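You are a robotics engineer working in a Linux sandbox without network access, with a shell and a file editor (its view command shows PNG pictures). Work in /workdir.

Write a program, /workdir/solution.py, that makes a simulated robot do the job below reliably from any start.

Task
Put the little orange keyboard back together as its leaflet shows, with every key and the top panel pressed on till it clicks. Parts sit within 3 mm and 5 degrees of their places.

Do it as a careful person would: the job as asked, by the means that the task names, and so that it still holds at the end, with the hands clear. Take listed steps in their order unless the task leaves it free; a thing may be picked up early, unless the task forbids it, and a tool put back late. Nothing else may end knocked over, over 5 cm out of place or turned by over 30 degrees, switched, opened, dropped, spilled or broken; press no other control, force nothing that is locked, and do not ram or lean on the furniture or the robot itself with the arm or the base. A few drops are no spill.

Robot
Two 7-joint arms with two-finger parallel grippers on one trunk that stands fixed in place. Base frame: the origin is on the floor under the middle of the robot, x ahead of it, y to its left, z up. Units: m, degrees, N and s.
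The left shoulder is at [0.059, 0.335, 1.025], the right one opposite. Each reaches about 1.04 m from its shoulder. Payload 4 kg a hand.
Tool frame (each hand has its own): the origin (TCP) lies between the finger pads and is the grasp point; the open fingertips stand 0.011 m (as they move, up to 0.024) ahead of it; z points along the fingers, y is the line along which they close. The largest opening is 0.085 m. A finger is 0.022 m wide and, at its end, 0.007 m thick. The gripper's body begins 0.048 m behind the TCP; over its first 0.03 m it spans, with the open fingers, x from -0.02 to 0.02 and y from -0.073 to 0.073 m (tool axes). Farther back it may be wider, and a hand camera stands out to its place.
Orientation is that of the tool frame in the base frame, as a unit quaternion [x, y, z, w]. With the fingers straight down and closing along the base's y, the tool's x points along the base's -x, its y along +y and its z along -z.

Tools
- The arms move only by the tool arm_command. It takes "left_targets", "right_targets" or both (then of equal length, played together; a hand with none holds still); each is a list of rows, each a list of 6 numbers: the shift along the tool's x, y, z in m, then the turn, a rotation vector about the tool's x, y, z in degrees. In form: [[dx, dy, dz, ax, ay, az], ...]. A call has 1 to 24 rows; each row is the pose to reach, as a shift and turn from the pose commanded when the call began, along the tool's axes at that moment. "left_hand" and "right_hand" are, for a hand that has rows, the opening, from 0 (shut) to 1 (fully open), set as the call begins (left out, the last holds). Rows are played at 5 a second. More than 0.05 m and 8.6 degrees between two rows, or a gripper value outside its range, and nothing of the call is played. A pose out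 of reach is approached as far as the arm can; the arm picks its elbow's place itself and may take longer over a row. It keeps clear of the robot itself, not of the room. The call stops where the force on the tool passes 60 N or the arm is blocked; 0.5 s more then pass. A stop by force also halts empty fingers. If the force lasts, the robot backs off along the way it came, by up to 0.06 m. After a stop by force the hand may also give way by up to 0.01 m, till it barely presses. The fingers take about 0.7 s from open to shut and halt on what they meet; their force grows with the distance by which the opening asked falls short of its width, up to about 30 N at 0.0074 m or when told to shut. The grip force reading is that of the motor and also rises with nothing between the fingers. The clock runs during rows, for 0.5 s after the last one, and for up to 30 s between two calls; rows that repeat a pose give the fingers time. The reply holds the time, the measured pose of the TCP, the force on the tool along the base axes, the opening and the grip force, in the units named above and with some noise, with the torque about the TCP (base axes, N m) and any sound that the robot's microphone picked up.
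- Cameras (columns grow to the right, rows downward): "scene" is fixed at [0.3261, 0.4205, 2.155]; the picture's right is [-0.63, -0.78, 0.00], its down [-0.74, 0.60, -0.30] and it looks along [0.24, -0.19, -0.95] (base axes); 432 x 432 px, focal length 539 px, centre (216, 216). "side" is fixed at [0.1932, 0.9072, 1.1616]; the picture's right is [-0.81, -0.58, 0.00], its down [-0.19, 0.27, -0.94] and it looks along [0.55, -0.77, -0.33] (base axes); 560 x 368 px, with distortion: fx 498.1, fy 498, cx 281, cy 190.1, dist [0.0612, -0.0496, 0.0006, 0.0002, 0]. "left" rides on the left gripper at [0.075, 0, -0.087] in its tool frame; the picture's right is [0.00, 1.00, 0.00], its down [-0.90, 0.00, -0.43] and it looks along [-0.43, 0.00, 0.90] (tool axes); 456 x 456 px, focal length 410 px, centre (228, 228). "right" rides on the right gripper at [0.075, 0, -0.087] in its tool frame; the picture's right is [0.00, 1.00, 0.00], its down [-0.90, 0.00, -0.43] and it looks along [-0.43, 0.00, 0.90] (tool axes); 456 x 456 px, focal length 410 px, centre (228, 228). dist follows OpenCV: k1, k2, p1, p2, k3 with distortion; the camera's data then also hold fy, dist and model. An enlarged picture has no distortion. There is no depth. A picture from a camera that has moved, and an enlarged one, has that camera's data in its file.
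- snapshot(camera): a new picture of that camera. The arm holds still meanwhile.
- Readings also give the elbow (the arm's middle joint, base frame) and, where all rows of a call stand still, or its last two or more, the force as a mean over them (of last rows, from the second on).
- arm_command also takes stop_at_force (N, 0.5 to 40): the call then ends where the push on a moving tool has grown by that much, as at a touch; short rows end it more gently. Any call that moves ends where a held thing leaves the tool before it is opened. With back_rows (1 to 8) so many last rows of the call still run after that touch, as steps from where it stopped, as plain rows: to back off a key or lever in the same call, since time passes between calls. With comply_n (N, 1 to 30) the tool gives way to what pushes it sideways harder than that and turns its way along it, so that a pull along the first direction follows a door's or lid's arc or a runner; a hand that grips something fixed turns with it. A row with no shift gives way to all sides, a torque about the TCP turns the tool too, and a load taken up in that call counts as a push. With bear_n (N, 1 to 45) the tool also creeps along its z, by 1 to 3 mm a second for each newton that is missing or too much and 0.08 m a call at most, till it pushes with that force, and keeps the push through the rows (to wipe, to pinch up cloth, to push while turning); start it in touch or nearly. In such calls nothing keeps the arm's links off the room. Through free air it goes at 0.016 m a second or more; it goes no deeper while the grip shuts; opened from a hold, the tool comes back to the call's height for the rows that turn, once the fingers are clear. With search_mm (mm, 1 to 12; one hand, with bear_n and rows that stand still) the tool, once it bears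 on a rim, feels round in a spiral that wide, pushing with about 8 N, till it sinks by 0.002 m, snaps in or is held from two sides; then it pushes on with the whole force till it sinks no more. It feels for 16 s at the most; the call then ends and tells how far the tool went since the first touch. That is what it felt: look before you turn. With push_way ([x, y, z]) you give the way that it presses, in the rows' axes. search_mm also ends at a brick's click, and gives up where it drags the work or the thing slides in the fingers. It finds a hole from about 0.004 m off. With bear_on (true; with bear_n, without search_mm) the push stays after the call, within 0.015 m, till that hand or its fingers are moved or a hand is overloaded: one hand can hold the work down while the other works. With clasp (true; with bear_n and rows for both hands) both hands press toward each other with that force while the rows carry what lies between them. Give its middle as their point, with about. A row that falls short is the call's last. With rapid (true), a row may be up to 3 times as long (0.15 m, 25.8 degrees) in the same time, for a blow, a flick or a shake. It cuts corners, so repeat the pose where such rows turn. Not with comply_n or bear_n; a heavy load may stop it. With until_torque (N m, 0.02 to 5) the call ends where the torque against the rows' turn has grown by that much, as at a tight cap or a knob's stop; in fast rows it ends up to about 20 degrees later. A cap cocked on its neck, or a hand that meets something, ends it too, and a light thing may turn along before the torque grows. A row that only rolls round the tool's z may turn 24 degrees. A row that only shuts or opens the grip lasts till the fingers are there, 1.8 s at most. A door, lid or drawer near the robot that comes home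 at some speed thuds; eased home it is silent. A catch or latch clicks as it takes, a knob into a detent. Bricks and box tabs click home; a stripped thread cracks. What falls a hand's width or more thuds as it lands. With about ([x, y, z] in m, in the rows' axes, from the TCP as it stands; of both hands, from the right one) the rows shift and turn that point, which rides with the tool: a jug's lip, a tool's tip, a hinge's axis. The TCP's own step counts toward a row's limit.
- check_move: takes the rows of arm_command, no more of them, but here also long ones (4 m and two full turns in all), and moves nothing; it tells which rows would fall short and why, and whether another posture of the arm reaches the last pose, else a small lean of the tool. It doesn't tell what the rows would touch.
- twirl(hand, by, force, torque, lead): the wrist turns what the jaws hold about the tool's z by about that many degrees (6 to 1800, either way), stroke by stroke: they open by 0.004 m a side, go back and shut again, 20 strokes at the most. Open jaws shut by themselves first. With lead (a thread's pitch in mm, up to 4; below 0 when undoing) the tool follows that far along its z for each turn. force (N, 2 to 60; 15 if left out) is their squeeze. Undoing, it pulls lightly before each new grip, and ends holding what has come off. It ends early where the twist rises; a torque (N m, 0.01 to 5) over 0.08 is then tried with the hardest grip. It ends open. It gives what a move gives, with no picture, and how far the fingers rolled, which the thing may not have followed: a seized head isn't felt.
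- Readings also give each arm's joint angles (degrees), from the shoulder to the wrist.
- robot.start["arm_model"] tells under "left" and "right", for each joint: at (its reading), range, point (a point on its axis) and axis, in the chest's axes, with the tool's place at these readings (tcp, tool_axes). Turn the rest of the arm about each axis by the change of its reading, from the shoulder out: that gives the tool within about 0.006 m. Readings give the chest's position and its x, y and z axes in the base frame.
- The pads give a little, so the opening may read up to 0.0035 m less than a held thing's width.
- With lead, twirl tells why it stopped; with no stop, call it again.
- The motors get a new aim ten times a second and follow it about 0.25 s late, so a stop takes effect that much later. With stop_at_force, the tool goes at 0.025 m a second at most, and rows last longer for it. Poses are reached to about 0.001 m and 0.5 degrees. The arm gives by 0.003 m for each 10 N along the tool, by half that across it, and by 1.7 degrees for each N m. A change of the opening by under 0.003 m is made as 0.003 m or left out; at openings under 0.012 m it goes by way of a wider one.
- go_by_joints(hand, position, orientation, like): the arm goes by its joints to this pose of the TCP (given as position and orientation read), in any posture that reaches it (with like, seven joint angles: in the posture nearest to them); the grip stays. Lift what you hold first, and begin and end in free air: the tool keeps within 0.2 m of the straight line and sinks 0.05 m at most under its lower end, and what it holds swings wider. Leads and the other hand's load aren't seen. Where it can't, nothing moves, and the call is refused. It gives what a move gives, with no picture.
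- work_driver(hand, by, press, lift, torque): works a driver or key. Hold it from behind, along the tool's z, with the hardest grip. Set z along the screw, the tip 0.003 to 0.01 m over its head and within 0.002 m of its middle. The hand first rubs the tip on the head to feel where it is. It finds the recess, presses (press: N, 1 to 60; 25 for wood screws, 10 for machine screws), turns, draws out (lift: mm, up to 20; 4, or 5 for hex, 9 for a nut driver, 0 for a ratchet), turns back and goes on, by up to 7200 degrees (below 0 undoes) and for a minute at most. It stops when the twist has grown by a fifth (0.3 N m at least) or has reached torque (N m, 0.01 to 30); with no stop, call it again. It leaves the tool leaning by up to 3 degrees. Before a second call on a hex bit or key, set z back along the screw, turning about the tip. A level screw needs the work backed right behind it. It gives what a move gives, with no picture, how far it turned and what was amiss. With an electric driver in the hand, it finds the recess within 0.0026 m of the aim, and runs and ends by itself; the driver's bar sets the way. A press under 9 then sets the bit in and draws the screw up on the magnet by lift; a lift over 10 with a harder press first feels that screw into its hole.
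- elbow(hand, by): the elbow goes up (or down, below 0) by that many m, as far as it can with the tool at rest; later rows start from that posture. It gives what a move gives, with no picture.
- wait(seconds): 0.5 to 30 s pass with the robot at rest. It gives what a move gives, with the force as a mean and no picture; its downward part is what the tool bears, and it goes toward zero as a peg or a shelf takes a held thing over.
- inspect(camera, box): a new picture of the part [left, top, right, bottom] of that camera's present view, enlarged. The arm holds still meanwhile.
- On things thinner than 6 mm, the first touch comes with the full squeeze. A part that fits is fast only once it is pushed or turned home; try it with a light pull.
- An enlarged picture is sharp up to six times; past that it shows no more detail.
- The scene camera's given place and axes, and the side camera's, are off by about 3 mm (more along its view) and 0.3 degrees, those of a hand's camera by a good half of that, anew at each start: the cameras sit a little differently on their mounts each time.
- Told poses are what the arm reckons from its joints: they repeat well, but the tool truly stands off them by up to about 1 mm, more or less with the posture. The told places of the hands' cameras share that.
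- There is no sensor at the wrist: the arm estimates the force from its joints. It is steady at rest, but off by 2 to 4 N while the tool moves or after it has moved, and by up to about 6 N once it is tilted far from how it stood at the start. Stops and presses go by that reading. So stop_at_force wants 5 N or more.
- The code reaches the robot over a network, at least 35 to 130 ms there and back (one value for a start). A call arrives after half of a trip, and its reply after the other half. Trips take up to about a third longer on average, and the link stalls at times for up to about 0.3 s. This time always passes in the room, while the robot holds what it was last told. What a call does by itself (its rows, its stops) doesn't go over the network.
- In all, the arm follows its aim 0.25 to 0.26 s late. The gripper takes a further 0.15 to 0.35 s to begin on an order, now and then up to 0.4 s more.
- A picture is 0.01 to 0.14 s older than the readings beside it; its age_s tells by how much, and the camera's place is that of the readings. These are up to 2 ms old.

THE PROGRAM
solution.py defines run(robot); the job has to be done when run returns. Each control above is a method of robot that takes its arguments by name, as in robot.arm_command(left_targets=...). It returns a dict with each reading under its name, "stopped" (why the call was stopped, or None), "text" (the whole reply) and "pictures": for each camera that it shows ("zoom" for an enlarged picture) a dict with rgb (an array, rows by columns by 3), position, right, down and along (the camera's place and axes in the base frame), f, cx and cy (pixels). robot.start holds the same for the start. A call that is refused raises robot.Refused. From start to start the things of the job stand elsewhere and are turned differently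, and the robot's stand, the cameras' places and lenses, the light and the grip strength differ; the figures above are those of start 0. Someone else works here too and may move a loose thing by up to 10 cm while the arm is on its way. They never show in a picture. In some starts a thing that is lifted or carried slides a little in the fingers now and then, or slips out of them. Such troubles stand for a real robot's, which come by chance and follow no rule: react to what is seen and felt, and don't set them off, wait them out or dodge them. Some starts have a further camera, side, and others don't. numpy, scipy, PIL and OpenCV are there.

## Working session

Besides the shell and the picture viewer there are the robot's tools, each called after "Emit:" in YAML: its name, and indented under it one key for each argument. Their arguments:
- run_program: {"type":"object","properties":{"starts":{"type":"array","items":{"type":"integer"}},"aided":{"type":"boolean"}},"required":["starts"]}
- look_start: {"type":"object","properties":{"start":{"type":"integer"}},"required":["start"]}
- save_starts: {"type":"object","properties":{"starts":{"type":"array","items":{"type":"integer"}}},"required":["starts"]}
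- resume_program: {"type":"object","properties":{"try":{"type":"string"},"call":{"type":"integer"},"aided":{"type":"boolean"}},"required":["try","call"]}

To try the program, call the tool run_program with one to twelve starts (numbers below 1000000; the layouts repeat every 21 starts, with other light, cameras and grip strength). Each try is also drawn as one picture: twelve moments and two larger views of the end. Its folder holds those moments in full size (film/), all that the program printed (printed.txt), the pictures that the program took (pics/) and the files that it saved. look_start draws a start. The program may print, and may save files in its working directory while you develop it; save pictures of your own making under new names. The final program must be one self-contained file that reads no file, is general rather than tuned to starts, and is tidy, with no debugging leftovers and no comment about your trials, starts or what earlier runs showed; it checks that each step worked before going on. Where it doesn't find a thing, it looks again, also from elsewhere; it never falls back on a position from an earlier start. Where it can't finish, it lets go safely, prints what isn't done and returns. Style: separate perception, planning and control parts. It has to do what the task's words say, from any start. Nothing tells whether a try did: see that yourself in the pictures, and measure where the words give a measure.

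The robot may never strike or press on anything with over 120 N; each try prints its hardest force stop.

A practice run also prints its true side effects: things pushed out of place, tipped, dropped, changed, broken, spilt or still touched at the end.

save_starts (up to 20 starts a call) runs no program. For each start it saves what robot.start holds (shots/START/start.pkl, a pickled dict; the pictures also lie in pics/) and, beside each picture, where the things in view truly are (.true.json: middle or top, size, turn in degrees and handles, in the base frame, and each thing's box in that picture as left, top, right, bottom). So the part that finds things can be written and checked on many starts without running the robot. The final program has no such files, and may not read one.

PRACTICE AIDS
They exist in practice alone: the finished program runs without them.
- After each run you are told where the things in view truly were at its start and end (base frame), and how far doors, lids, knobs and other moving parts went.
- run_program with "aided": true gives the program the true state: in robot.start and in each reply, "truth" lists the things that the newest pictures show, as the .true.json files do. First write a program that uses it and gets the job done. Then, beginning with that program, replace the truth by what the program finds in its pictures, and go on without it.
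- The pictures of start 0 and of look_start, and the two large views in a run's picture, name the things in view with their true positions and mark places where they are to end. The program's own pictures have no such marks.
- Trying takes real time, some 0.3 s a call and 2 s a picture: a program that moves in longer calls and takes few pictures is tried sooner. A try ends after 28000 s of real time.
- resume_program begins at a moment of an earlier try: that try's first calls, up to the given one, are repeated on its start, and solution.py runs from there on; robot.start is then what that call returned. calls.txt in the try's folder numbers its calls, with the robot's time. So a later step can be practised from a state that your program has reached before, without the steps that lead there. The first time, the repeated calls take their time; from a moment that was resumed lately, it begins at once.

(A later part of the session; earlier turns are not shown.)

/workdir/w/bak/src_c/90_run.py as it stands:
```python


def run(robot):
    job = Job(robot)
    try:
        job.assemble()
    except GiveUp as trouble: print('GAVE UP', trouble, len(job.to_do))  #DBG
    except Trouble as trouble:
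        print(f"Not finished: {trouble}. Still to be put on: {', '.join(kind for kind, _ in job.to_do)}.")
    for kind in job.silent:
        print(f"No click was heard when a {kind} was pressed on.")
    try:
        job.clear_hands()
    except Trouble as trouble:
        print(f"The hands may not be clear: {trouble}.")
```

```bash
cd /workdir && cat src/60_job.py src/90_run.py
```

```text
# ======================================================================================
# The job
# ======================================================================================

SURVEY_HEIGHT = 0.45
SURVEY_SPOTS = [(0.74, 0.08), (0.74, 0.28), (0.74, 0.48), (0.74, -0.12), (0.74, -0.32),
                (0.60, -0.32), (0.60, -0.12), (0.60, 0.08), (0.60, 0.28), (0.60, 0.48),
                (0.80, 0.56), (0.83, 0.38), (0.80, 0.18), (0.80, -0.2), (0.82, -0.42)]
TRIES = 8


class Job:
    def __init__(self, robot):
        self.arms = {hand: Arm(robot, hand) for hand in SHOULDERS}
        self.arm = None         # the arm at work; the other is parked
        self.bench = Bench()
        self.held = None
        self.at_place = False   # whether the next part has been let go at its place
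        self.to_do = [(kind, place) for kind, places in LEAFLET for place in places]
        self.fastened = []      # the keys and the panel, once they are home
        self.silent = []        # the kinds of those that made no click

    @property
    def travel_level(self):
        return (self.bench.table_z or max(USUAL_TABLE_HEIGHTS)) + 0.11

    @property
    def clicks(self):
        """The clicks that were heard since the last part was done, less the pops of parts that came loose."""
        return sum(arm.snaps - arm.pops for arm in self.arms.values())

    def use(self, hand):
        if self.arm not in (None, self.arms[hand]):
            self.arm.park(self.travel_level)
        self.arm = self.arms[hand]
        return self.arm

    # ---- looking ----

    def look_down(self, x, y, height=SURVEY_HEIGHT, hands=SHOULDERS):
        """A picture from above a spot, or from as near to it as an arm gets."""
        z = (self.bench.table_z or USUAL_TABLE_HEIGHTS[0]) + height
        hands = sorted(hands, key=lambda hand: abs(SHOULDERS[hand][1] - y) - 0.3 * (self.arm is self.arms[hand]))
        for back, hand in itertools.product(np.arange(0, 0.3, 0.03), hands):
            tool = camera_at(x - back, y, z, tilt=CAMERA_DOWN + np.degrees(np.arctan(back / height)) / 2)
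            if within_reach(hand, [tool]):
                self.use(hand).travel(tool, self.travel_level, WIDEST)
                return self.arm.look()
        raise Trouble("no arm can look at the spot")

    def missing(self):
        """The kinds of which fewer things are known than the job still needs."""
        needed = ["case"] + [kind for kind, _ in self.to_do[self.at_place:]]
        return [kind for kind in needed if len(self.bench.all_of(kind)) < needed.count(kind)]

    def survey(self, spots, enough):
        for x, y in spots:
            view = self.look_down(x, y)
            if self.bench.table_z is None:
                self.bench.measure_height(view)
            if self.bench.table_z is not None:
                self.bench.take_in(view)
            log('survey', view.n, x, y, self.missing())  #DBG
            if enough():
                return

    def look_round(self, kind, spot, likely=()):
        """Look from three sides for a part that may lie anyhow near a spot; likely are poses that it may have."""
        self.require("case")
        x, y = spot[0], np.clip(spot[1], -0.45, 0.6)
        hand = self.arm.hand if y * self.arm.chain.side > -0.08 else "left" if y > 0 else "right"
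        views = [self.look_down(x - back, y + aside, 0.3, [hand]) for back, aside in ((0, 0), (0.03, 0.07), (0.03, -0.07))]
        self.bench.sort_out(views, [(kind, likely)] * (kind in self.missing()))
        log('round', [view.n for view in views], kind, spot * 1000, self.missing(), [(t.kind, t.pose[:3, 3] * 1000, np.array([yaw_of(t.pose), pitch_of(t.pose), roll_of(t.pose)])) for t in self.bench.things if isinstance(t, Stray)])  #DBG

    def search(self, kind, near):
        """Look for a thing that isn't where it was, from there outward: first as things lie on a table, then anyhow."""
        spots = [near[:2] - (0.03, 0)] + sorted(np.array(SURVEY_SPOTS), key=lambda spot: np.linalg.norm(spot - near[:2]))
        self.survey(spots, lambda: kind not in self.missing())
        for spot in spots * (kind != "case"):
            if kind in self.missing():
                self.look_round(kind, spot)

    def recover(self, kind, pose):
        """Find a part that has left the fingers at about this pose, and whatever it has knocked."""
        self.look_round(kind, pose[:3, 3], [pose])
        for kind in dict.fromkeys(self.missing()):
            self.search(kind, pose[:3, 3])

    def require(self, kind):
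        """Make sure that a thing of this kind is known."""
        if not self.bench.all_of(kind):
            self.search(kind, WORK_MIDDLE)
        if not self.bench.all_of(kind):
            raise Lost(f"no {kind} is to be seen")

    def look_again(self, thing):
        """A picture from where the hand is. If the thing isn't where it was, search for it and start over."""
        view = self.arm.look()
        seen = self.bench.see_again(view, thing)
        log('   again', view.n, thing.kind, seen and (seen.kind, mmdeg(inverse(thing.pose) @ seen.pose), round(seen.support, 2)))  #DBG
        self.bench.replace(thing, seen)
        if seen is None and isinstance(thing, Stray):
            self.recover(thing.kind, thing.pose)
        elif seen is None:
            self.search(thing.kind, thing.pose[:3, 3])
        if seen is None or seen.shape is not thing.shape or apart(seen.pose, thing.pose)[1] > 10:
            raise Trouble(f"the {thing.kind} doesn't lie as it did")
        return seen

    def lose_case(self):
        self.bench.replace(self.bench.case)
        raise Trouble("the case isn't where it was")

    def feel_table(self):
        """Take the table's height from a touch on its bare top."""
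        self.require("case")
        arm, found = self.arm, bare_spot(self.bench, self.arm.hand)
        if found is None:
            raise Trouble("no bare spot on the table")
        spot, tool = found
        arm.travel(raised(tool, 0.03), self.travel_level, 0)
        touched, height = arm.touch_down(0.05), arm.tip[2]
        arm.nudge(0.03 * UP, 2)
        log('table', arm.hand, height * 1000, self.bench.table_z * 1000, arm.tip)  #DBG
        self.bench.take_in(self.look_down(*spot[:2], 0.36))
        if not touched or abs(height - self.bench.table_z) > 0.014 or self.bench.ground.room(spot, self.bench.things) < 0.01:
            raise Trouble("the fingers didn't touch the bare table")
        self.bench.set_height(height)

    # ---- taking and carrying ----

    def take(self, pick):
        arm, grip, thing = self.use(pick.hand), pick.grip, pick.thing
        log('take', thing.kind, thing.pose[:3, 3] * 1000, yaw_of(thing.pose), pick.hand, 'cost', grip.cost, 'skew', grip.skew, grip.axes[:3, 3] * 1000, 'room', pick.room * 1000)  #DBG
        arm.travel(pick.tool(self.bench.rest_pose(thing), HOVER), self.travel_level, grip.opening)
        thing = self.look_again(thing)
        pose = self.bench.rest_pose(thing)
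        tool = pick.tool(pose)
        arm.reach(pick.tool(pose, 0.03))
        around = arm.move(tool, stop_at_force=8) and (arm.miss(tool) < MM or arm.move(tool, stop_at_force=8))
        if around and not isinstance(thing, Stray):
            view = arm.look()
            seen = fit_pose([view], thing.shape, pose, per_axis(3, 3, 1, 0.4, 0.4, 1), per_axis(3, 3, 0, 0, 0, 1))
            log('   between', view.n, mmdeg(inverse(tool) @ arm.pose), mmdeg(inverse(pose) @ seen.pose), seen.support)  #DBG
            around = seen.support > 0.65
        if not around:
            self.bench.failed_grips.append(tool)
            arm.reach(pick.tool(pose, HOVER))
            self.look_again(thing)
            raise Trouble(f"the {thing.kind} didn't come between the fingers")
        self.bench.replace(thing)
        self.grip(thing.shape, grip, pose)

    def grip(self, shape, grip, pose):
        """Shut the fingers on a part that rests between them at about this pose."""
        self.arm.set_opening(0)
        self.held = Held(self.arm.look(), shape, grip, pose, self.bench.things)
        if abs(self.arm.opening - grip.width) > 2.5 * MM or self.held.support < 0.6 and shape in SHAPES.values():
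            self.bench.failed_grips.append(self.arm.pose)
            self.let_go(grip.opening)
            self.recover(shape.kind, pose)
            raise Trouble(f"the grip on the {shape.kind} failed")

    def let_go(self, opening):
        self.arm.set_opening(opening)
        self.held = None
        self.arm.move(raised(self.arm.pose, 0.03))

    def move_held(self, *poses, **options):
        """Move the held part through these poses, and make sure that it is still held."""
        arm, held, start = self.arm, self.held, self.arm.pose
        arrived = arm.move(*(pose @ inverse(held.in_hand) for pose in poses), **options)
        if arm.opening < held.grip.width - 3 * MM:
            self.held, last = None, blend(arm.pose, start, 0.05 / max(apart(arm.pose, start)[0], 0.05)) @ held.in_hand
            log('   !! slip', held.shape.kind, last[:3, 3] * 1000, 'from', held.origin[:3, 3] * 1000)  #DBG
            self.recover(held.shape.kind, last)
            raise Trouble(f"the {held.shape.kind} left the fingers")
        return arrived

    def carry(self, goal):
        """Lift the held part and bring it over the goal, turning it only once it is under way."""
        poses = self.arm.pose @ self.held.in_hand, goal
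        level = self.bench.table_z + CARRY + max(pose[2, 3] - self.held.shape.lowest(pose) for pose in poses)
        start, end = (raised(pose, max(level - pose[2, 3], 0.02 * (pose is not goal))) for pose in poses)
        self.move_held(start, stride=0.02)
        halfway = [shift(*(end - start)[:3, 3] / 2) @ start] if apart(start, end)[1] > 30 else []
        if not self.move_held(*halfway, end, stride=0.03):
            raise Trouble(f"the {self.arm.hand} arm was stopped on its way")

    def set_down(self, pose):
        """Bring the held part to a pose on the table."""
        self.carry(pose)
        self.move_held(raised(pose, 0.015))
        for height in (0.006, -0.5 * MM):
            self.move_held(raised(pose, height), stop_at_force=6)

    def lay_down(self, pose):
        held = self.held
        self.set_down(pose)
        self.let_go(held.grip.opening)
        self.recover(held.shape.kind, pose)

    def put_back(self):
        """Lay the held part down where it has lain or, if that wasn't flat on the table, on a free spot."""
        held, pose = self.held, None
        thing = Thing(held.shape, held.origin)
        if not self.bench.lies_on_table(thing):
            layout = Layout(self.bench, thing, nearest_roll(inverse(held.grip.axes)), None)
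            pose = layout.best(self.arm.hand, self.arm.pose, inverse(held.in_hand), held.grip.opening, any_will_do=True)
        self.lay_down(held.origin if pose is None else pose)

    # ---- making a part lie handy ----

    def slide(self, thing, is_good, cell):
        """Slide a thing over the table to a pose that is good. Tells whether there was a way to do so."""
        plan = plan_drag(self.bench, thing, is_good, cell) if self.bench.lies_on_table(thing) else None
        if plan is None:
            return False
        hand, tool, legs = plan
        log('drag', thing.kind, hand, np.array(legs) * 1000)  #DBG
        arm, from_thing = self.use(hand), inverse(self.bench.rest_pose(thing)) @ tool
        arm.travel(raised(tool, 0.13), self.travel_level, DRAG_OPENING)
        thing = self.look_again(thing)
        tool = self.bench.rest_pose(thing) @ from_thing
        arm.reach(raised(tool, 0.02))
        if arm.touch_down(0.03) and arm.miss(tool) < 4 * MM:
            start = arm.pose
            arm.drag(legs, DRAG_FORCES[thing.kind])
            thing.pose = shift(*(arm.pose - start)[:2, 3]) @ thing.pose
        arm.lift_off()
        self.bench.take_in(self.look_down(*thing.pose[:2, 3], 0.36))
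        return True

    def move_key(self, key):
        """Lay a key somewhere else. Tells whether there was a way to do so."""
        pick = plan_move(self.bench, key, next(place for kind, place in self.to_do if kind == key.kind))
        if pick:
            log('   !! moving', key.kind, pick.goal[:3, 3] * 1000, yaw_of(pick.goal), roll_of(pick.goal))  #DBG
            self.take(pick)
            self.lay_down(pick.goal)
        return pick is not None

    def turn_key_over(self, key, place):
        """Stand a toppled key on its tail, take it anew a quarter turn on and lay it down, if there is a way to."""
        plan = plan_righting(self.bench, key, place) if nearest_roll(key.pose) else None
        if plan is None:
            return False
        pick, second, laid = plan
        log('   !! righting', key.kind, pick.goal[:3, 3] * 1000, laid[:3, 3] * 1000, yaw_of(laid), roll_of(laid))  #DBG
        self.take(pick)
        arm, shape, standing = self.arm, key.shape, pick.goal
        self.set_down(standing)
        log('   stood', mmdeg(inverse(standing) @ arm.pose @ self.held.in_hand), arm.force)  #DBG
        if np.any(np.greater(apart(arm.pose @ self.held.in_hand, standing), (4 * MM, 3))):
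            raise Trouble(f"the {key.kind} can't be stood on its tail")
        arm.set_opening(0.06)
        self.held = None
        arm.reach(standing @ second.tool)
        view = arm.look()
        seen = fit_pose([view], shape, standing, per_axis(1, 5, 5, 6, 1, 1), per_axis(2, 8, 8, 8, 0, 0))
        log('   standing', view.n, mmdeg(inverse(standing) @ seen.pose), seen.support)  #DBG
        if seen.support < 0.6:
            arm.reach(raised(arm.pose, HOVER))
            self.recover(key.kind, standing)
            raise Trouble(f"the {key.kind} didn't stay on its tail")
        arm.reach(seen.pose @ second.tool)
        self.grip(shape, second, seen.pose)
        self.lay_down(laid)
        return True

    def make_room(self, thing):
        """Move away something that lies close by a thing. Tells whether there was a way to do so."""
        points = apply(thing.pose, thing.shape.points)
        for other in sorted(self.bench.all_but(thing), key=lambda other: clearance(points, [other])):
            if clearance(points, [other]) > 0.015:
                break
            if self.move_key(other) if other.shape.is_key else self.bench.lies_on_table(thing) and self.slide(
                    other, lambda pose: clearance(points, [Thing(other.shape, pose)]) > 0.018, 8 * MM):
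                return True
        return False

    def make_handy(self, thing, place):
        """Do something about a part that can't be taken to its place as it lies, if anything can be done."""
        if thing.shape.is_key:
            return self.turn_key_over(thing, place) or self.move_key(thing) or self.make_room(thing)
        return self.slide(thing, lambda pose: lies_handy(self.bench, thing, pose, place), 0.02) or self.make_room(thing)

    def bring_case_within_reach(self, kind, place):
        """See to it that a hand can set a part of this kind on its place; if it can be, one on the part's side."""
        def is_good(case, spare=0.005):
            return any(can_place(hand, grip, case @ place @ way, kind, spare)
                       for hand in hands for grip in grips(kind) for way in ways_round(kind))

        near = [hand for hand in SHOULDERS
                if any(abs(thing.pose[1, 3] - SHOULDERS[hand][1]) < 0.42 for thing in self.bench.all_of(kind))]
        for hands in (near, near, SHOULDERS, SHOULDERS):
            self.require("case")
            if is_good(self.bench.case.pose, 0):
                return
            self.slide(self.bench.case, is_good, 8 * MM)
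        raise Trouble(f"the {kind}'s place is out of reach")

    def choose(self, kind, place):
        """Plan the taking of a part of this kind; one that lies on other things goes first."""
        for _ in range(5):
            self.require(kind)
            self.bring_case_within_reach(kind, place)
            goal, things = self.bench.case.pose @ place, self.bench.all_of(kind)
            things = [thing for thing in things if not self.bench.lies_on_table(thing)] or things
            picks = filter(None, [plan_pick(self.bench, thing, place) for thing in things])
            best = max(picks, default=None, key=lambda pick: pick.merit - 15 * np.linalg.norm((pick.thing.pose - goal)[:2, 3]))
            if best and best.room > (0.5 * ROOM if SHAPES[kind].is_key else ROOM):
                return best
            if not any(self.make_handy(thing, place) for thing in things):
                break
        if best is None or best.room < -ROOM:
            for thing in things:
                self.look_round(kind, thing.pose[:3, 3])
            raise Trouble(f"no {kind} can be taken")
        return best

    # ---- setting it on its pegs ----

    def sight(self, place, slack=1):
        """Measure the held part and the case in one picture. Gives the part's pose."""
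        view = self.arm.look()
        part = self.held.see(view)
        if part is None:
            raise Trouble(f"the {self.held.shape.kind} isn't to be seen in the fingers")
        if not self.bench.see_case(view, place, [(part.shape, part.pose)], slack):
            self.lose_case()
        log('   rel', mmdeg(inverse(self.bench.case.pose @ place) @ part.pose))  #DBG
        return part.pose

    def set_on_pegs(self, place):
        """Lower the held part from station to station, going on only while it is in line, and let it go."""
        shape, steps = self.held.shape, stations(self.held.shape.kind)
        self.carry(self.bench.case.pose @ place @ steps[0])
        self.sight(place, 8)
        step, waited = int(shape.kind == "board"), 0
        for _ in range(20):
            if not can_set(self.bench, self.arm.hand, self.held, place):
                raise Trouble(f"the {shape.kind} has slid too far in the fingers")
            self.move_held(self.bench.case.pose @ place @ steps[step], stop_at_force=8)
            pose = self.sight(place)
            aside, above = misfit(shape, pose, self.bench.case.pose @ place @ steps[step])
            if step > 1 and (above > 4.5 * MM or aside > 2 * MM):
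                log('   !! caught', shape.kind, step, aside * 1000, above * 1000)  #DBG
                step, waited = 1, 0
            elif step == len(steps) - 1:
                self.let_go(self.held.grip.width + 4 * MM)
                self.at_place = True
                return
            elif aside < (3 if step == 0 else 0.9 + 0.2 * waited) * MM:
                step, waited = step + 1, 0
            else:
                waited += 1
        raise Trouble(f"the {shape.kind} doesn't go onto its pegs")

    # ---- pressing it home ----

    def take_again(self, shape, place, why):
        self.at_place = False
        self.recover(shape.kind, self.bench.case.pose @ place)
        raise Trouble(f"the {shape.kind} {why}")

    def inspect(self, shape, place):
        """Make sure from above that the part lies at its place."""
        self.require("case")
        view = self.look_down(*(self.bench.case.pose @ place)[:2, 3], 0.26)
        if not self.bench.see_case(view, place, [(shape, self.bench.case.pose @ place)], 8):
            self.lose_case()
        seen, goal = self.bench.see_at_place(view, shape, place), self.bench.case.pose @ place
        if self.clicks < 1 and (seen.support < 0.65 or misfit(shape, seen.pose, goal)[0] > 2.5 * MM):
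            self.take_again(shape, place, "isn't at its place")

    def press(self, place, spot):
        """Press on a spot of a part, unless it stands too high to be on its pegs. Tells whether it pressed."""
        hands = sorted(SHOULDERS, key=lambda hand: self.arms[hand] is not self.arm)
        touch = plan_touch(self.bench.rest_pose(self.bench.case) @ place @ spot, 0, hands)
        if touch is None:
            raise Trouble("the case is out of reach")
        arm, tool = self.use(touch[0]), touch[1]
        arm.travel(raised(tool, 0.014), self.travel_level - 0.02, 0)
        at_rest, clicks = arm.force, self.clicks
        touched = arm.touch_down(0.022)
        on_pegs = touched and arm.pose[2, 3] - tool[2, 3] < 5.5 * MM
        log('   touch', touched, (arm.pose - tool)[:3, 3] * 1000)  #DBG
        if on_pegs and self.clicks <= clicks:
            arm.press(at_rest)
        log('   pressed', clicks, self.clicks, (arm.pose - tool)[:3, 3] * 1000)  #DBG
        arm.lift_off()
        return on_pegs

    def press_loose_ones(self, place, clicks):
        """If a part was heard to come loose, press those around a place till there are so many clicks."""
        for kind, other in sorted(self.fastened, key=lambda part: apart(part[1], place)[0])[:4]:
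            if self.clicks < clicks and any(arm.pops for arm in self.arms.values()):
                log('   !! press again', kind)  #DBG
                self.press(other, press_spots(kind)[0])

    def press_home(self, shape, place):
        self.press_loose_ones(place, 0)
        for spot in press_spots(shape.kind) * 2:
            if self.clicks < 1 and not self.press(place, spot):
                self.take_again(shape, place, "doesn't sit on its pegs")
            self.press_loose_ones(place, 1)

    def fit_part(self, kind, place):
        shape = SHAPES[kind]
        if self.held:
            self.put_back()
        self.require("case")
        for thing in self.bench.all_of(kind):
            if not self.at_place and lies_at_place(self.bench, thing, place):
                self.bench.replace(thing)
                self.at_place = True
        if not self.at_place:
            pick = self.choose(kind, place)
            self.take(pick)
            self.set_on_pegs(pick.goal)
        self.inspect(shape, place)
        if kind != "board":
            if self.clicks < 1:
                self.press_home(shape, place)
                self.inspect(shape, place)
            self.silent += [kind] * (self.clicks < 1)
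            self.fastened.append((kind, place))
        self.bench.seat(shape, place)
        self.at_place = False
        for arm in self.arms.values():
            arm.snaps = arm.pops = 0

    # ---- all of it ----

    def persist(self, step, *arguments):
        """Take a step, and take it again if it runs into trouble."""
        for attempt in range(1, TRIES + 1):
            try:
                return step(*arguments)
            except Trouble as trouble:
                log('TROUBLE', trouble)  #DBG
                if attempt == TRIES:
                    raise

    def assemble(self):
        for arm in self.arms.values():
            self.persist(arm.park, self.travel_level)
        self.persist(self.survey, SURVEY_SPOTS, lambda: not self.missing())
        self.persist(self.feel_table)
        while self.to_do:
            self.persist(self.fit_part, *self.to_do[0])
            self.to_do.pop(0)

    def clear_hands(self):
        if self.held:
            self.persist(lambda: self.held and self.put_back())
        if self.arm:
            self.persist(self.arm.park, self.travel_level)


def run(robot):
    job = Job(robot)
    try:
        job.assemble()
    except (Trouble, Lost) as trouble:
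        print(f"Not finished: {trouble}. Still to be put on: {', '.join(kind for kind, _ in job.to_do)}.")
    for kind in job.silent:
        print(f"No click was heard when a {kind} was pressed on.")
    try:
        job.clear_hands()
    except (Trouble, Lost) as trouble:
        print(f"The hands may not be clear: {trouble}.")
```

```bash
cd /workdir && cat src/35_bench.py src/32_strays.py; cat w/t22.py; cat w/dbg.py w/build.py w/e7.py
```

```text
class Ground:
    """A map of where the table has shown nothing but its bare top and the things of the job."""

    CELL = 4 * MM
    ORIGIN = WORK_MIDDLE - (0.4, 0.8)

    def __init__(self):
        self.open = np.zeros((200, 400), bool)

    def add(self, view, table_z, things):
        mask = colour_masks(view, table_z)["bare"]
        for thing in things:
            mask |= silhouette(view, thing.shape, thing.pose, 5)
        cells = self.ORIGIN + np.moveaxis(np.indices(self.open.shape), 0, -1) * self.CELL
        pixels = view.project(np.dstack([cells, np.full(self.open.shape, table_z)]))
        self.open |= view.shows(pixels) & (sample(mask.astype(np.float32), pixels) > 0.5)

    def room(self, points, things=()):
        """How far each point is from whatever isn't bare table; of the job's things, only the given ones count."""
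        free = cv2.morphologyEx(self.open.astype(np.uint8), cv2.MORPH_CLOSE, np.ones((3, 3), np.uint8))
        for thing in things:
            corners = (thing.shape.corners(thing.pose)[:, :2] - self.ORIGIN)[:, ::-1] / self.CELL
            cv2.fillConvexPoly(free, cv2.convexHull(corners.round().astype(np.int32)), 0)
        distance = (cv2.distanceTransform(free, cv2.DIST_L2, 5) - 1) * self.CELL
        cells = ((points[..., :2] - self.ORIGIN) / self.CELL).round().astype(int).clip(0, np.array(free.shape) - 1)
        return distance[cells[..., 0], cells[..., 1]]


class Bench:
    """What is known of the table and of the things on it."""

    def __init__(self):
        self.table_z = None
        self.things = []
        self.assembly = SHAPES["case"]      # the case with the parts that are home
        self.ground = Ground()
        self.failed_grips = []              # tool poses at which a part could not be taken

    def all_of(self, kind):
        return [thing for thing in self.things if thing.kind == kind]

    def all_but(self, thing):
        return [other for other in self.things if other is not thing]

    @property
    def case(self):
        return next(iter(self.all_of("case")), None)

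    def family(self, kind):
        """The shapes that a thing of this kind can be mistaken for, with its own."""
        if kind == "case":
            return [self.assembly]
        return [SHAPES[name] for name in (WHITE_KEYS if kind in WHITE_KEYS else [kind])]

    def replace(self, old, new=None):
        self.things = self.all_but(old) + [new] * (new is not None)

    def seat(self, shape, place):
        self.assembly = self.assembly.joined(shape.moved(place))
        self.replace(self.case, Thing(self.assembly, self.case.pose))

    def measure_height(self, view):
        """Take the table's height from the size of the case in a view, if it shows there."""
        for z in USUAL_TABLE_HEIGHTS:
            for case in detect(view, z, [self.family("case")]):
                self.table_z = fit_pose([view], case.shape, case.pose, per_axis(10, 10, 30, 0.25, 0.25, 5)).pose[2, 3]
                return

    def set_height(self, table_z):
        for thing in self.things:
            thing.pose = raised(self.rest_pose(thing), table_z - self.table_z)
        self.table_z = table_z

    def lies_on_table(self, thing):
        """Whether a thing lies on the table itself, on any of its long faces."""
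        roll = roll_of(thing.pose)
        return (thing.shape.lowest(thing.pose) - self.table_z < 6 * MM and abs(pitch_of(thing.pose)) < 5
                and abs(roll - 90 * round(roll / 90)) < (6 if thing.shape.is_key else 1.5))

    def rest_pose(self, thing):
        """The pose of a thing; if it lies on the table, squared up and at the height that the table was felt."""
        if not self.lies_on_table(thing):
            return thing.pose
        pitch, roll = pitch_of(thing.pose), 90 * round(roll_of(thing.pose) / 90)
        middle = (thing.shape.low + thing.shape.high) / 2
        pose = flat(*apply(thing.pose, middle), yaw_of(thing.pose)) @ turn("y", pitch * (abs(pitch) > 1.8))
        pose = pose @ turn("x", roll) @ shift(*-middle)
        return raised(pose, self.table_z - thing.shape.lowest(pose))

    def see_again(self, view, thing):
        """The thing as the view shows it near its last place, or None."""
        pose, spans = self.rest_pose(thing), per_axis(8, 8, 3, 0, 0, 3)
        if isinstance(thing, Stray):
            seen = fit_pose([view], thing.shape, pose, per_axis(2, 2, 1, 1.5, 0.7, 1), per_axis(3, 3, 0, 0, 0, 1),
                            bodies(self.all_but(thing)), level_axes(thing.shape, pose))
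            if seen.share_in_view < 0.35:
                return thing
            return Stray(thing.shape, seen.pose, seen.support) if seen.support > 0.6 else None
        if thing.kind == "case":
            seen = fit_pose([view], thing.shape, pose, ON_TABLE, spans)
        else:
            seen = identify(view, self.family(thing.kind), pose, spans)
        return seen if seen.support > (0.9 if thing.shape.colour == "white" else 0.68) else None

    def take_in(self, view):
        """Bring all that the view shows up to date."""
        for thing in list(self.things):
            if view.shows(view.project(apply(thing.pose, thing.shape.points))).mean() > 0.9:
                self.replace(thing, self.see_again(view, thing))
        families = [self.family(kind) for kind in ("case", "panel", "C key", "board", "black key")]
        for new in detect(view, self.table_z, families, self.things):
            for old in list(self.things):
                if new.covers(old.pose[:3, 3]) or old.kind == new.kind in ("case", "panel", "board", "end key"):
                    self.replace(old)
            if new.kind == "end key" and abs(yaw_of(new.pose)) > 90:
                new.pose = new.pose @ turn("z", 180)
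            self.things.append(new)
        self.ground.add(view, self.table_z, self.things)

    def see_case(self, view, place, others=(), slack=6):
        """Measure the case around one of its places; slack is how far off it may be, in mm."""
        spread = per_axis(slack, slack, min(slack, 2), 0.3, 0.3, slack / 4)
        spans = per_axis(slack, slack, 0, 0, 0, slack / 4) if slack > 1 else None
        seen = fit_pose([view], self.assembly, self.case.pose, spread, spans, others, shift(*place[:3, 3]))
        log('   case', view.n, mmdeg(inverse(self.case.pose) @ seen.pose), seen.support)  #DBG
        if seen.support > 0.6:
            self.replace(self.case, seen)
        return seen.support > 0.6

    def sort_out(self, views, wanted):
        """Go over a spot where a part has come down, in views from several sides.

        wanted lists the kinds that are to be found there, each with poses that it is likely to have.
        """
        wanted = list(wanted)
        for thing in list(self.things):
            seen = fit_pose(views, thing.shape, self.rest_pose(thing), per_axis(5, 5, 2, 0.4, 0.4, 3),
                            per_axis(6, 6, 0, 0, 0, 4), bodies(self.all_but(thing)), level_axes(thing.shape, thing.pose))
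            if seen.share_in_view > 0.6 and seen.support > {"orange": 0.6, "white": 0.85}.get(thing.shape.colour, 0.75):
                thing.pose = seen.pose
            elif seen.share_in_view > 0.6 and thing.kind != "case":
                log('   doubtful', thing.kind, thing.pose[:3, 3] * 1000, seen.support)  #DBG
                self.replace(thing)
                wanted.append((thing.kind, [thing.pose]))
        while wanted:
            found = [find_stray(views, SHAPES[kind].all_round, self.table_z, self.things, likely) for kind, likely in wanted]
            if not any(found):
                break
            best = max(filter(None, found), key=lambda stray: stray.evidence)
            kind, likely = wanted.pop(found.index(best))
            if kind == "end key" and best.pose[2, 2] > -0.5 and best.pose[:3, 0] @ [*likely, np.eye(4)][0][:3, 0] < 0:
                best.pose = best.pose @ turn("z", 180)      # its ends look alike but from below
            self.things.append(best)
        for thing in list(self.things):
            self.replace(thing, self.classified(thing))

    def classified(self, thing):
        """The thing as an ordinary one if it lies upright and apart on the table, or else as a stray."""
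        if thing.kind == "case":
            return thing
        shape = SHAPES[thing.kind]
        if (self.lies_on_table(thing) and abs(roll_of(thing.pose)) < 45 and abs(pitch_of(thing.pose)) < 1.8
                and clearance(apply(thing.pose, shape.points), self.all_but(thing)) > 4 * MM):
            return Thing(shape, thing.pose, thing.support)
        return Stray(shape.all_round, thing.pose, thing.support)

    def see_at_place(self, view, shape, place):
        """A part as it sits at or just over its place."""
        goal = self.case.pose @ place
        seen = fit_pose([view], shape, goal @ shift(z=2 * MM), per_axis(2, 2, 2, 1, 3, 2), per_axis(4, 3, 2, 0, 0, 0),
                        [(self.assembly, self.case.pose)])
        log('   at place', view.n, mmdeg(inverse(goal) @ seen.pose), seen.support)  #DBG
        return seen


class Held:
    """A part between the fingers, where it sits there and where it came from."""

    # The ways in which it may have slid along the pads: a pitch to start from, the spread and the spans.
    SLIDES = [(0, per_axis(1, 0.5, 0.2, 0.1, 5, 0.4), per_axis(1, 0, 0, 0, 5, 0)),
              (0, per_axis(3, 0.5, 3, 0.1, 0.1, 0.4), per_axis(5, 0, 4, 0, 0, 0))]
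    SLIDES += [(pitch, per_axis(8, 1, 3, 0.5, 5, 0.7), per_axis(10, 1, 4, 0, 3, 0)) for pitch in (0, -6, 6, -14, 14)]

    def __init__(self, view, shape, grip, pose, others=()):
        """The view is taken with the fingers just shut and the part still at rest, at about this pose."""
        self.shape, self.grip = SHAPES[shape.kind], grip
        guess = view.tool @ inverse(grip.tool)
        guess = raised(guess, pose[2, 3] - guess[2, 3])
        seen = fit_pose([view], shape, guess, per_axis(4, 3, 0.4, 0.3, 0.2, 1), per_axis(5, 3, 0, 0, 0, 1),
                        bodies(others), grip.axes)
        self.support, self.origin = seen.support, seen.pose if seen.support > 0.6 else guess
        self.in_hand = inverse(view.tool) @ self.origin
        log('   gripped', view.n, mmdeg(grip.tool @ self.in_hand), seen.support)  #DBG

    def see(self, view):
        """The part as the view shows it, or None. It counts as slid only if that fits the view clearly better."""
        guess, axes = view.tool @ self.in_hand, self.grip.axes
        seen = fit_pose([view], self.shape, guess, per_axis(0.3, 0.5, 0.05, 0.05, 0.03, 0.3), axes=axes)
        to_beat = seen.support + 0.07
        for pitch, spread, spans in self.SLIDES:
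            if seen.support > 0.9:
                break
            slid = fit_pose([view], self.shape, guess @ axes @ turn("y", pitch) @ inverse(axes), spread, spans, axes=axes)
            if slid.support > to_beat:
                seen, to_beat = slid, slid.support + 0.04
        log('   held', view.n, mmdeg(inverse(guess @ axes) @ seen.pose @ axes), seen.support)  #DBG
        if np.abs(mmdeg(inverse(guess @ axes) @ seen.pose @ axes)).max() > 1.3: log('   !! slid', view.n, self.shape.kind, mmdeg(inverse(guess @ axes) @ seen.pose @ axes), seen.support)  #DBG
        if seen.support < 0.55:
            return None
        self.in_hand = inverse(view.tool) @ seen.pose
        return seen


class Stray(Thing):
    """A part that lies anyhow, or close upon others. It is known by all of its edges."""


def rolls(shape, step=45):
    return range(0, 360, step) if shape.is_key else (0,)


def level_axes(shape, pose):
    """Axes at a part's middle, given in its own: x along it and y level."""
    middle = inverse(shape.attitude())
    return middle @ turn("x", -roll_of(pose @ middle))


def unexplained_edges(view, z, known):
    """A plan of a level with the sharp edges that no known thing accounts for.

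    Each cell holds the edge's strength times the cosine and the sine of twice its angle.
    """
    explained = np.zeros(view.free.shape, np.uint8)
    for thing in known:
        others = bodies(other for other in known if other is not thing)
        pixels, along, _ = Edges(view, thing.shape.all_round, thing.pose, others).lay(thing.pose)
        dashes = np.stack([pixels - 2.5 * along, pixels + 2.5 * along], axis=1)
        cv2.polylines(explained, dashes.round().astype(np.int32), False, 1, 4)
    fine = Plan(view, z, 3)
    colours = sample(view.smooth, fine.pixels)
    change = np.gradient(colours, axis=1) - 1j * np.gradient(colours, axis=0)
    square = (change ** 2).sum(2) / (cv2.GaussianBlur(colours.mean(2), (0, 0), 4) + 60) ** 2
    contrast = np.sqrt(np.abs(square)) + 1e-6
    sharp = contrast - cv2.morphologyEx(contrast, cv2.MORPH_OPEN, np.ones((5, 5), np.uint8))
    field = square / contrast ** 2 * sharp / (sharp + 0.05) * fine.lay_out(1 - explained)
    field = cv2.GaussianBlur(np.dstack([field.real, field.imag]).astype(np.float32), (0, 0), 1.8)
    return cv2.resize(field, None, fx=1 / 3, fy=1 / 3, interpolation=cv2.INTER_AREA)


@functools.lru_cache(maxsize=None)
def edge_stencils(shape):
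    """For each roll and yaw of a part: that pose, with its top at zero, and its edges as they show from above."""
    radius = int(np.linalg.norm(shape.high - shape.low) / 2 / Plan.CELL) + 2
    found = []
    for roll in rolls(shape, 45 if shape.colour == "black" else 90):
        laid = shape.moved(shape.attitude(roll))
        keep = ~hidden_by(laid.points, np.array([0, 0, 0.3]), [(laid, np.eye(4))])
        keep &= (np.abs(laid.tangents[:, 2]) < 0.8) & (laid.points[:, 2] > laid.low[2] + 2 * MM)
        weights = np.bincount(laid.numbers[keep])[laid.numbers[keep]] ** -0.3
        for yaw in range(0, 360, 4):
            to_complex = np.array([1, 1j, 0]) * np.exp(1j * np.radians(yaw))
            cells = (laid.points[keep] @ to_complex / Plan.CELL + radius * (1 + 1j)).round()
            stencil = np.zeros((2 * radius + 1,) * 2, np.complex64)
            np.add.at(stencil, (cells.real.astype(int), cells.imag.astype(int)),
                      weights / weights.sum() * (laid.tangents[keep] @ to_complex) ** 2)
            found.append((flat(0, 0, -laid.high[2], yaw) @ shape.attitude(roll), (stencil.real, stencil.imag)))
    return found


def stray_guesses(view, shape, table_z, known, most=7):
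    """Distinct poses at which a part would account for edges that are left over in a view."""
    peaks = []
    for z in table_z + np.array([14, 30, 46]) * MM:
        origin, field = Plan(view, z).origin, cv2.split(unexplained_edges(view, z, known))
        for pose, stencils in edge_stencils(shape):
            scores = sum(cv2.filter2D(layer, -1, weights, borderType=cv2.BORDER_CONSTANT)
                         for layer, weights in zip(field, stencils))
            cell = np.unravel_index(scores.argmax(), scores.shape)
            peaks.append((scores[cell], shift(*(origin + np.array(cell) * Plan.CELL), z) @ pose))
    guesses, taken = [], []
    for _, pose in sorted(peaks, key=lambda peak: -peak[0]):
        ends = view.project(apply(pose @ inverse(shape.attitude()), [(-0.04, 0, 0), (0.04, 0, 0)]))
        if len(guesses) < most and all(np.abs(ends - other).max() > 9 for other in taken):
            guesses.append(pose)
            taken += [ends, ends[::-1]]
    return guesses


def find_stray(views, shape, table_z, known, likely=()):
    """A part of this shape that lies anyhow among the known things, as the views show it; or None.

    likely are poses that are worth a try.
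    """
    def fit(guess):
        seen = fit_pose(views, shape, guess, per_axis(8, 6, 12, 15, 12, 4), per_axis(8, 5, 12, 0, 12, 3),
                        bodies(known), level_axes(shape, guess))
        points = apply(seen.pose, shape.points)
        gap = min(clearance(points, known), points[:, 2].min() - table_z) / MM
        seen.evidence -= len(views) * (8 * max(-gap - 2.5, 0) + 5 * (gap > 4))
        return seen

    for view in views:
        roughs = [fit(guess) for guess in [*likely, *stray_guesses(view, shape, table_z, known)]]
        log('   rough', view.n, shape.kind, [(round(f.support, 2), round(f.evidence)) for f in roughs])  #DBG
        fits = []
        for rough in sorted(roughs, key=lambda thing: -thing.evidence)[:3]:
            middle = rough.pose @ level_axes(shape, rough.pose)
            fits += [rough] + [fit(middle @ turn("z", about) @ shape.attitude(roll))
                               for about in (0, 180) for roll in rolls(shape)]
            best = max(fits, key=lambda thing: thing.evidence)
            log('   stray', shape.kind, best.pose[:3, 3] * 1000, 'ypr', np.array([yaw_of(best.pose), pitch_of(best.pose), roll_of(best.pose)]), best.support, best.evidence)  #DBG
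            if best.support > 0.85 and best.evidence > 12 * len(views):
                break
        if best.support > 0.78 and best.evidence > 10 * len(views):
            return Stray(shape, best.pose, best.support, best.share_in_view, best.evidence)
    return None
from dev import *
st=lp('../shots/0/start.pkl'); C={h[0]:Chain(st,h) for h in ('left','right')}
def jac(c,q):
    turns = Rotation.from_rotvec(c.axes * np.radians(q - c.at)[:, None]).as_matrix(); P=np.eye(4); A=[];O=[]
    for point,axis,m in zip(c.points,c.axes,turns):
        A.append(P[:3,:3]@axis); O.append(apply(P,point)); j=shift(*(point-m@point)); j[:3,:3]=m; P=P@j
    T=P@c.tool; A=np.array(A); O=np.array(O)
    return T,np.vstack([np.cross(A,T[:3,3]-O).T,A.T])
def sim(c,q,goal,W,n=12):
    q=q.astype(float).copy(); S=c.place(q)[0]
    for i in range(n):
        G=blend(S,goal,(i+1)/n)
        for _ in range(2):
            T,J=jac(c,q); e=np.r_[G[:3,3]-T[:3,3],Rotation.from_matrix(G[:3,:3]@T[:3,:3].T).as_rotvec()]
            q+=np.degrees(W*(J.T@np.linalg.solve((J*W)@J.T+1e-6*np.eye(6),e)))
    return q
D=[]
for f in sorted(glob.glob('../runs/029*/trace.txt')+glob.glob('../runs/030*/trace.txt')):
    L=[l for l in open(f)]
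    for a,b in zip(L,L[1:]):
        if a.split()[1]!=b.split()[1]: continue
        qa,qb=[np.array(re.search(r'J \[(.*?)\]',l).group(1).split(),float) for l in (a,b)]
        c=C[a.split()[1]]; d,an=apart(c.place(qa)[0],c.place(qb)[0])
        name=b.split(']')[-1].split()
        if d>0.025 and an<15 and name[0] in ('take','move_held'): D.append((c,qa,qb,name))
print(len(D)); D=D[::3]
for W in ([1]*7,[1,1,1,1,2,2,2],[1,1,1,1,.5,.5,.5],[1,1,1,1,4,4,4]):
    E=np.array([sim(c,qa,c.place(qb)[0],np.array(W,float))-qb for c,qa,qb,_ in D]); M=np.array([qb-qa for c,qa,qb,_ in D])
    print(W,'err J3',np.percentile(np.abs(E[:,2]),[50,80,95,99]),'moved',np.percentile(np.abs(M[:,2]),[50,80,95,99]))
import pickle, time
np.set_printoptions(precision=2, suppress=True, linewidth=170)
def mmdeg(T):
    t = untwist(T); return np.r_[t[:3] * 1000, np.degrees(t[3:])]
_log = open('log.txt', 'w')
def log(*a):
    a = [('%.3f' % x if isinstance(x, (float, np.floating)) else x) for x in a]
    print(*a, file=_log, flush=True)
    if a[0] == 'TROUBLE' or '!!' in a[0]: print(_n[0], *a)
_look = Arm.look
_n = [0]
def _dbg_look(self):
    reply = self.robot.snapshot(camera=self.hand)
    _n[0] += 1
    pic = dict(reply["pictures"][self.hand]); pic['opening'] = self.opening; pic['truth'] = reply.get('truth'); pic['tcp'] = self.pose; pic['hand'] = self.hand
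    v = self.view(reply["pictures"][self.hand]); v.n = _n[0]; pic['mount'] = inverse(v.tool) @ v.pose
    if self.mount is None: log('   !! no mount', self.hand)
    rgb = pic['rgb']; pic['rgb'] = cv2.imencode('.png', rgb)[1]
    pickle.dump(pic, open('v%03d.pkl' % _n[0], 'wb'))
    return v
Arm.look = _dbg_look

_read = Arm.read
_trace = open('trace.txt', 'w')
def _dbg_read(self, reply):
    _read(self, reply)
    import sys as _s
    f = _s._getframe(1); names = []
    while f and len(names) < 7:
        names.append(f.f_code.co_name); f = f.f_back
    names = [n for n in names if n not in ('call', 'play', 'move', 'reach', 'fit_part', 'assemble', 'run', '<module>', '_run_code')][:3]
    print('%6.1f' % reply['time'], self.hand[0], np.round(self.pose[:3, 3] * 1000).astype(int), 'yaw %d' % yaw_of(self.pose), 'w %.1f' % (self.opening * 1000), 'J', np.round(self.joints).astype(int), 'E', np.round(np.array(reply[self.hand + '_elbow']) * 100).astype(int), 'F', np.round(self.force).astype(int), *names, file=_trace, flush=True)
    for l in reply['text'].splitlines():
        if 'leant' in l or 'left the' in l or 'touched' in l: log('      !!', reply['time'], l[:160])
Arm.read = _dbg_read
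import sys,glob,re
# usage: build.py [final] [extra.py]
final='final' in sys.argv
src=''.join(open(f).read() for f in sorted(glob.glob('/workdir/src/[0-9]*.py')))
if final:
    src=''.join(l for l in src.splitlines(True) if not l.rstrip().endswith('#DBG'))
else:
    src+='\n\n'+open('/workdir/w/dbg.py').read()
    for f in sys.argv[1:]: src+='\n\n'+open('/workdir/w/'+f).read()
compile(src,'s','exec'); open('/workdir/solution.py','w').write(src); print(len(src.splitlines()),'lines')
# practice: let parts fall on the way
import random
_carry = Job.carry
_state = {}
def _dropping_carry(self, goal):
    import sys as _s
    n = 15 - len(self.to_do)
    if 'plan' not in _state:
        rnd = _state['rnd'] = random.Random(int(self.bench.case.pose[0, 3] * 1e5) + SEED)
        _state['plan'] = set(PICKS(rnd))
        print('drops at', sorted(_state['plan']))
    if _s._getframe(1).f_code.co_name != 'set_on_pegs' or n not in _state['plan']:
        return _carry(self, goal)
    _state['plan'].remove(n)
    share = _state['rnd'].uniform(0.15, 1.0)
    level, part = self.bench.table_z + CARRY, self.arm.pose @ self.held.in_hand
    start, end = raised(part, max(level - part[2, 3], 0)), raised(goal, max(level - goal[2, 3], 0))
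    self.move_held(start, stride=0.02)
    L = apart(start, end)[0]
    a = max(0, min(1, (share * L - 0.02) / L)); b = min(1, a + 0.09 / L)
    self.move_held(blend(start, end, a))
    held = self.held; T = blend(start, end, b) @ inverse(held.in_hand); S = self.arm.pose
    k = max(1, int(round((b - a) * L / 0.03)))
    self.arm.play([inverse(S) @ blend(S, T, (i + 1) / k) for i in range(k)], held.grip.width + 0.004)
    log('   !! forced drop', n, held.shape.kind, round(share, 2))
    self.held = None
    self.recover(held.shape.kind, blend(start, end, share))
    raise Trouble('forced drop')
Job.carry = _dropping_carry
SEED = 0
PICKS = lambda rnd: rnd.sample(range(1, 6), 2) + rnd.sample(range(6, 14), 2) + [0] * (rnd.random() < 0.6) + [14] * (rnd.random() < 0.6)
```

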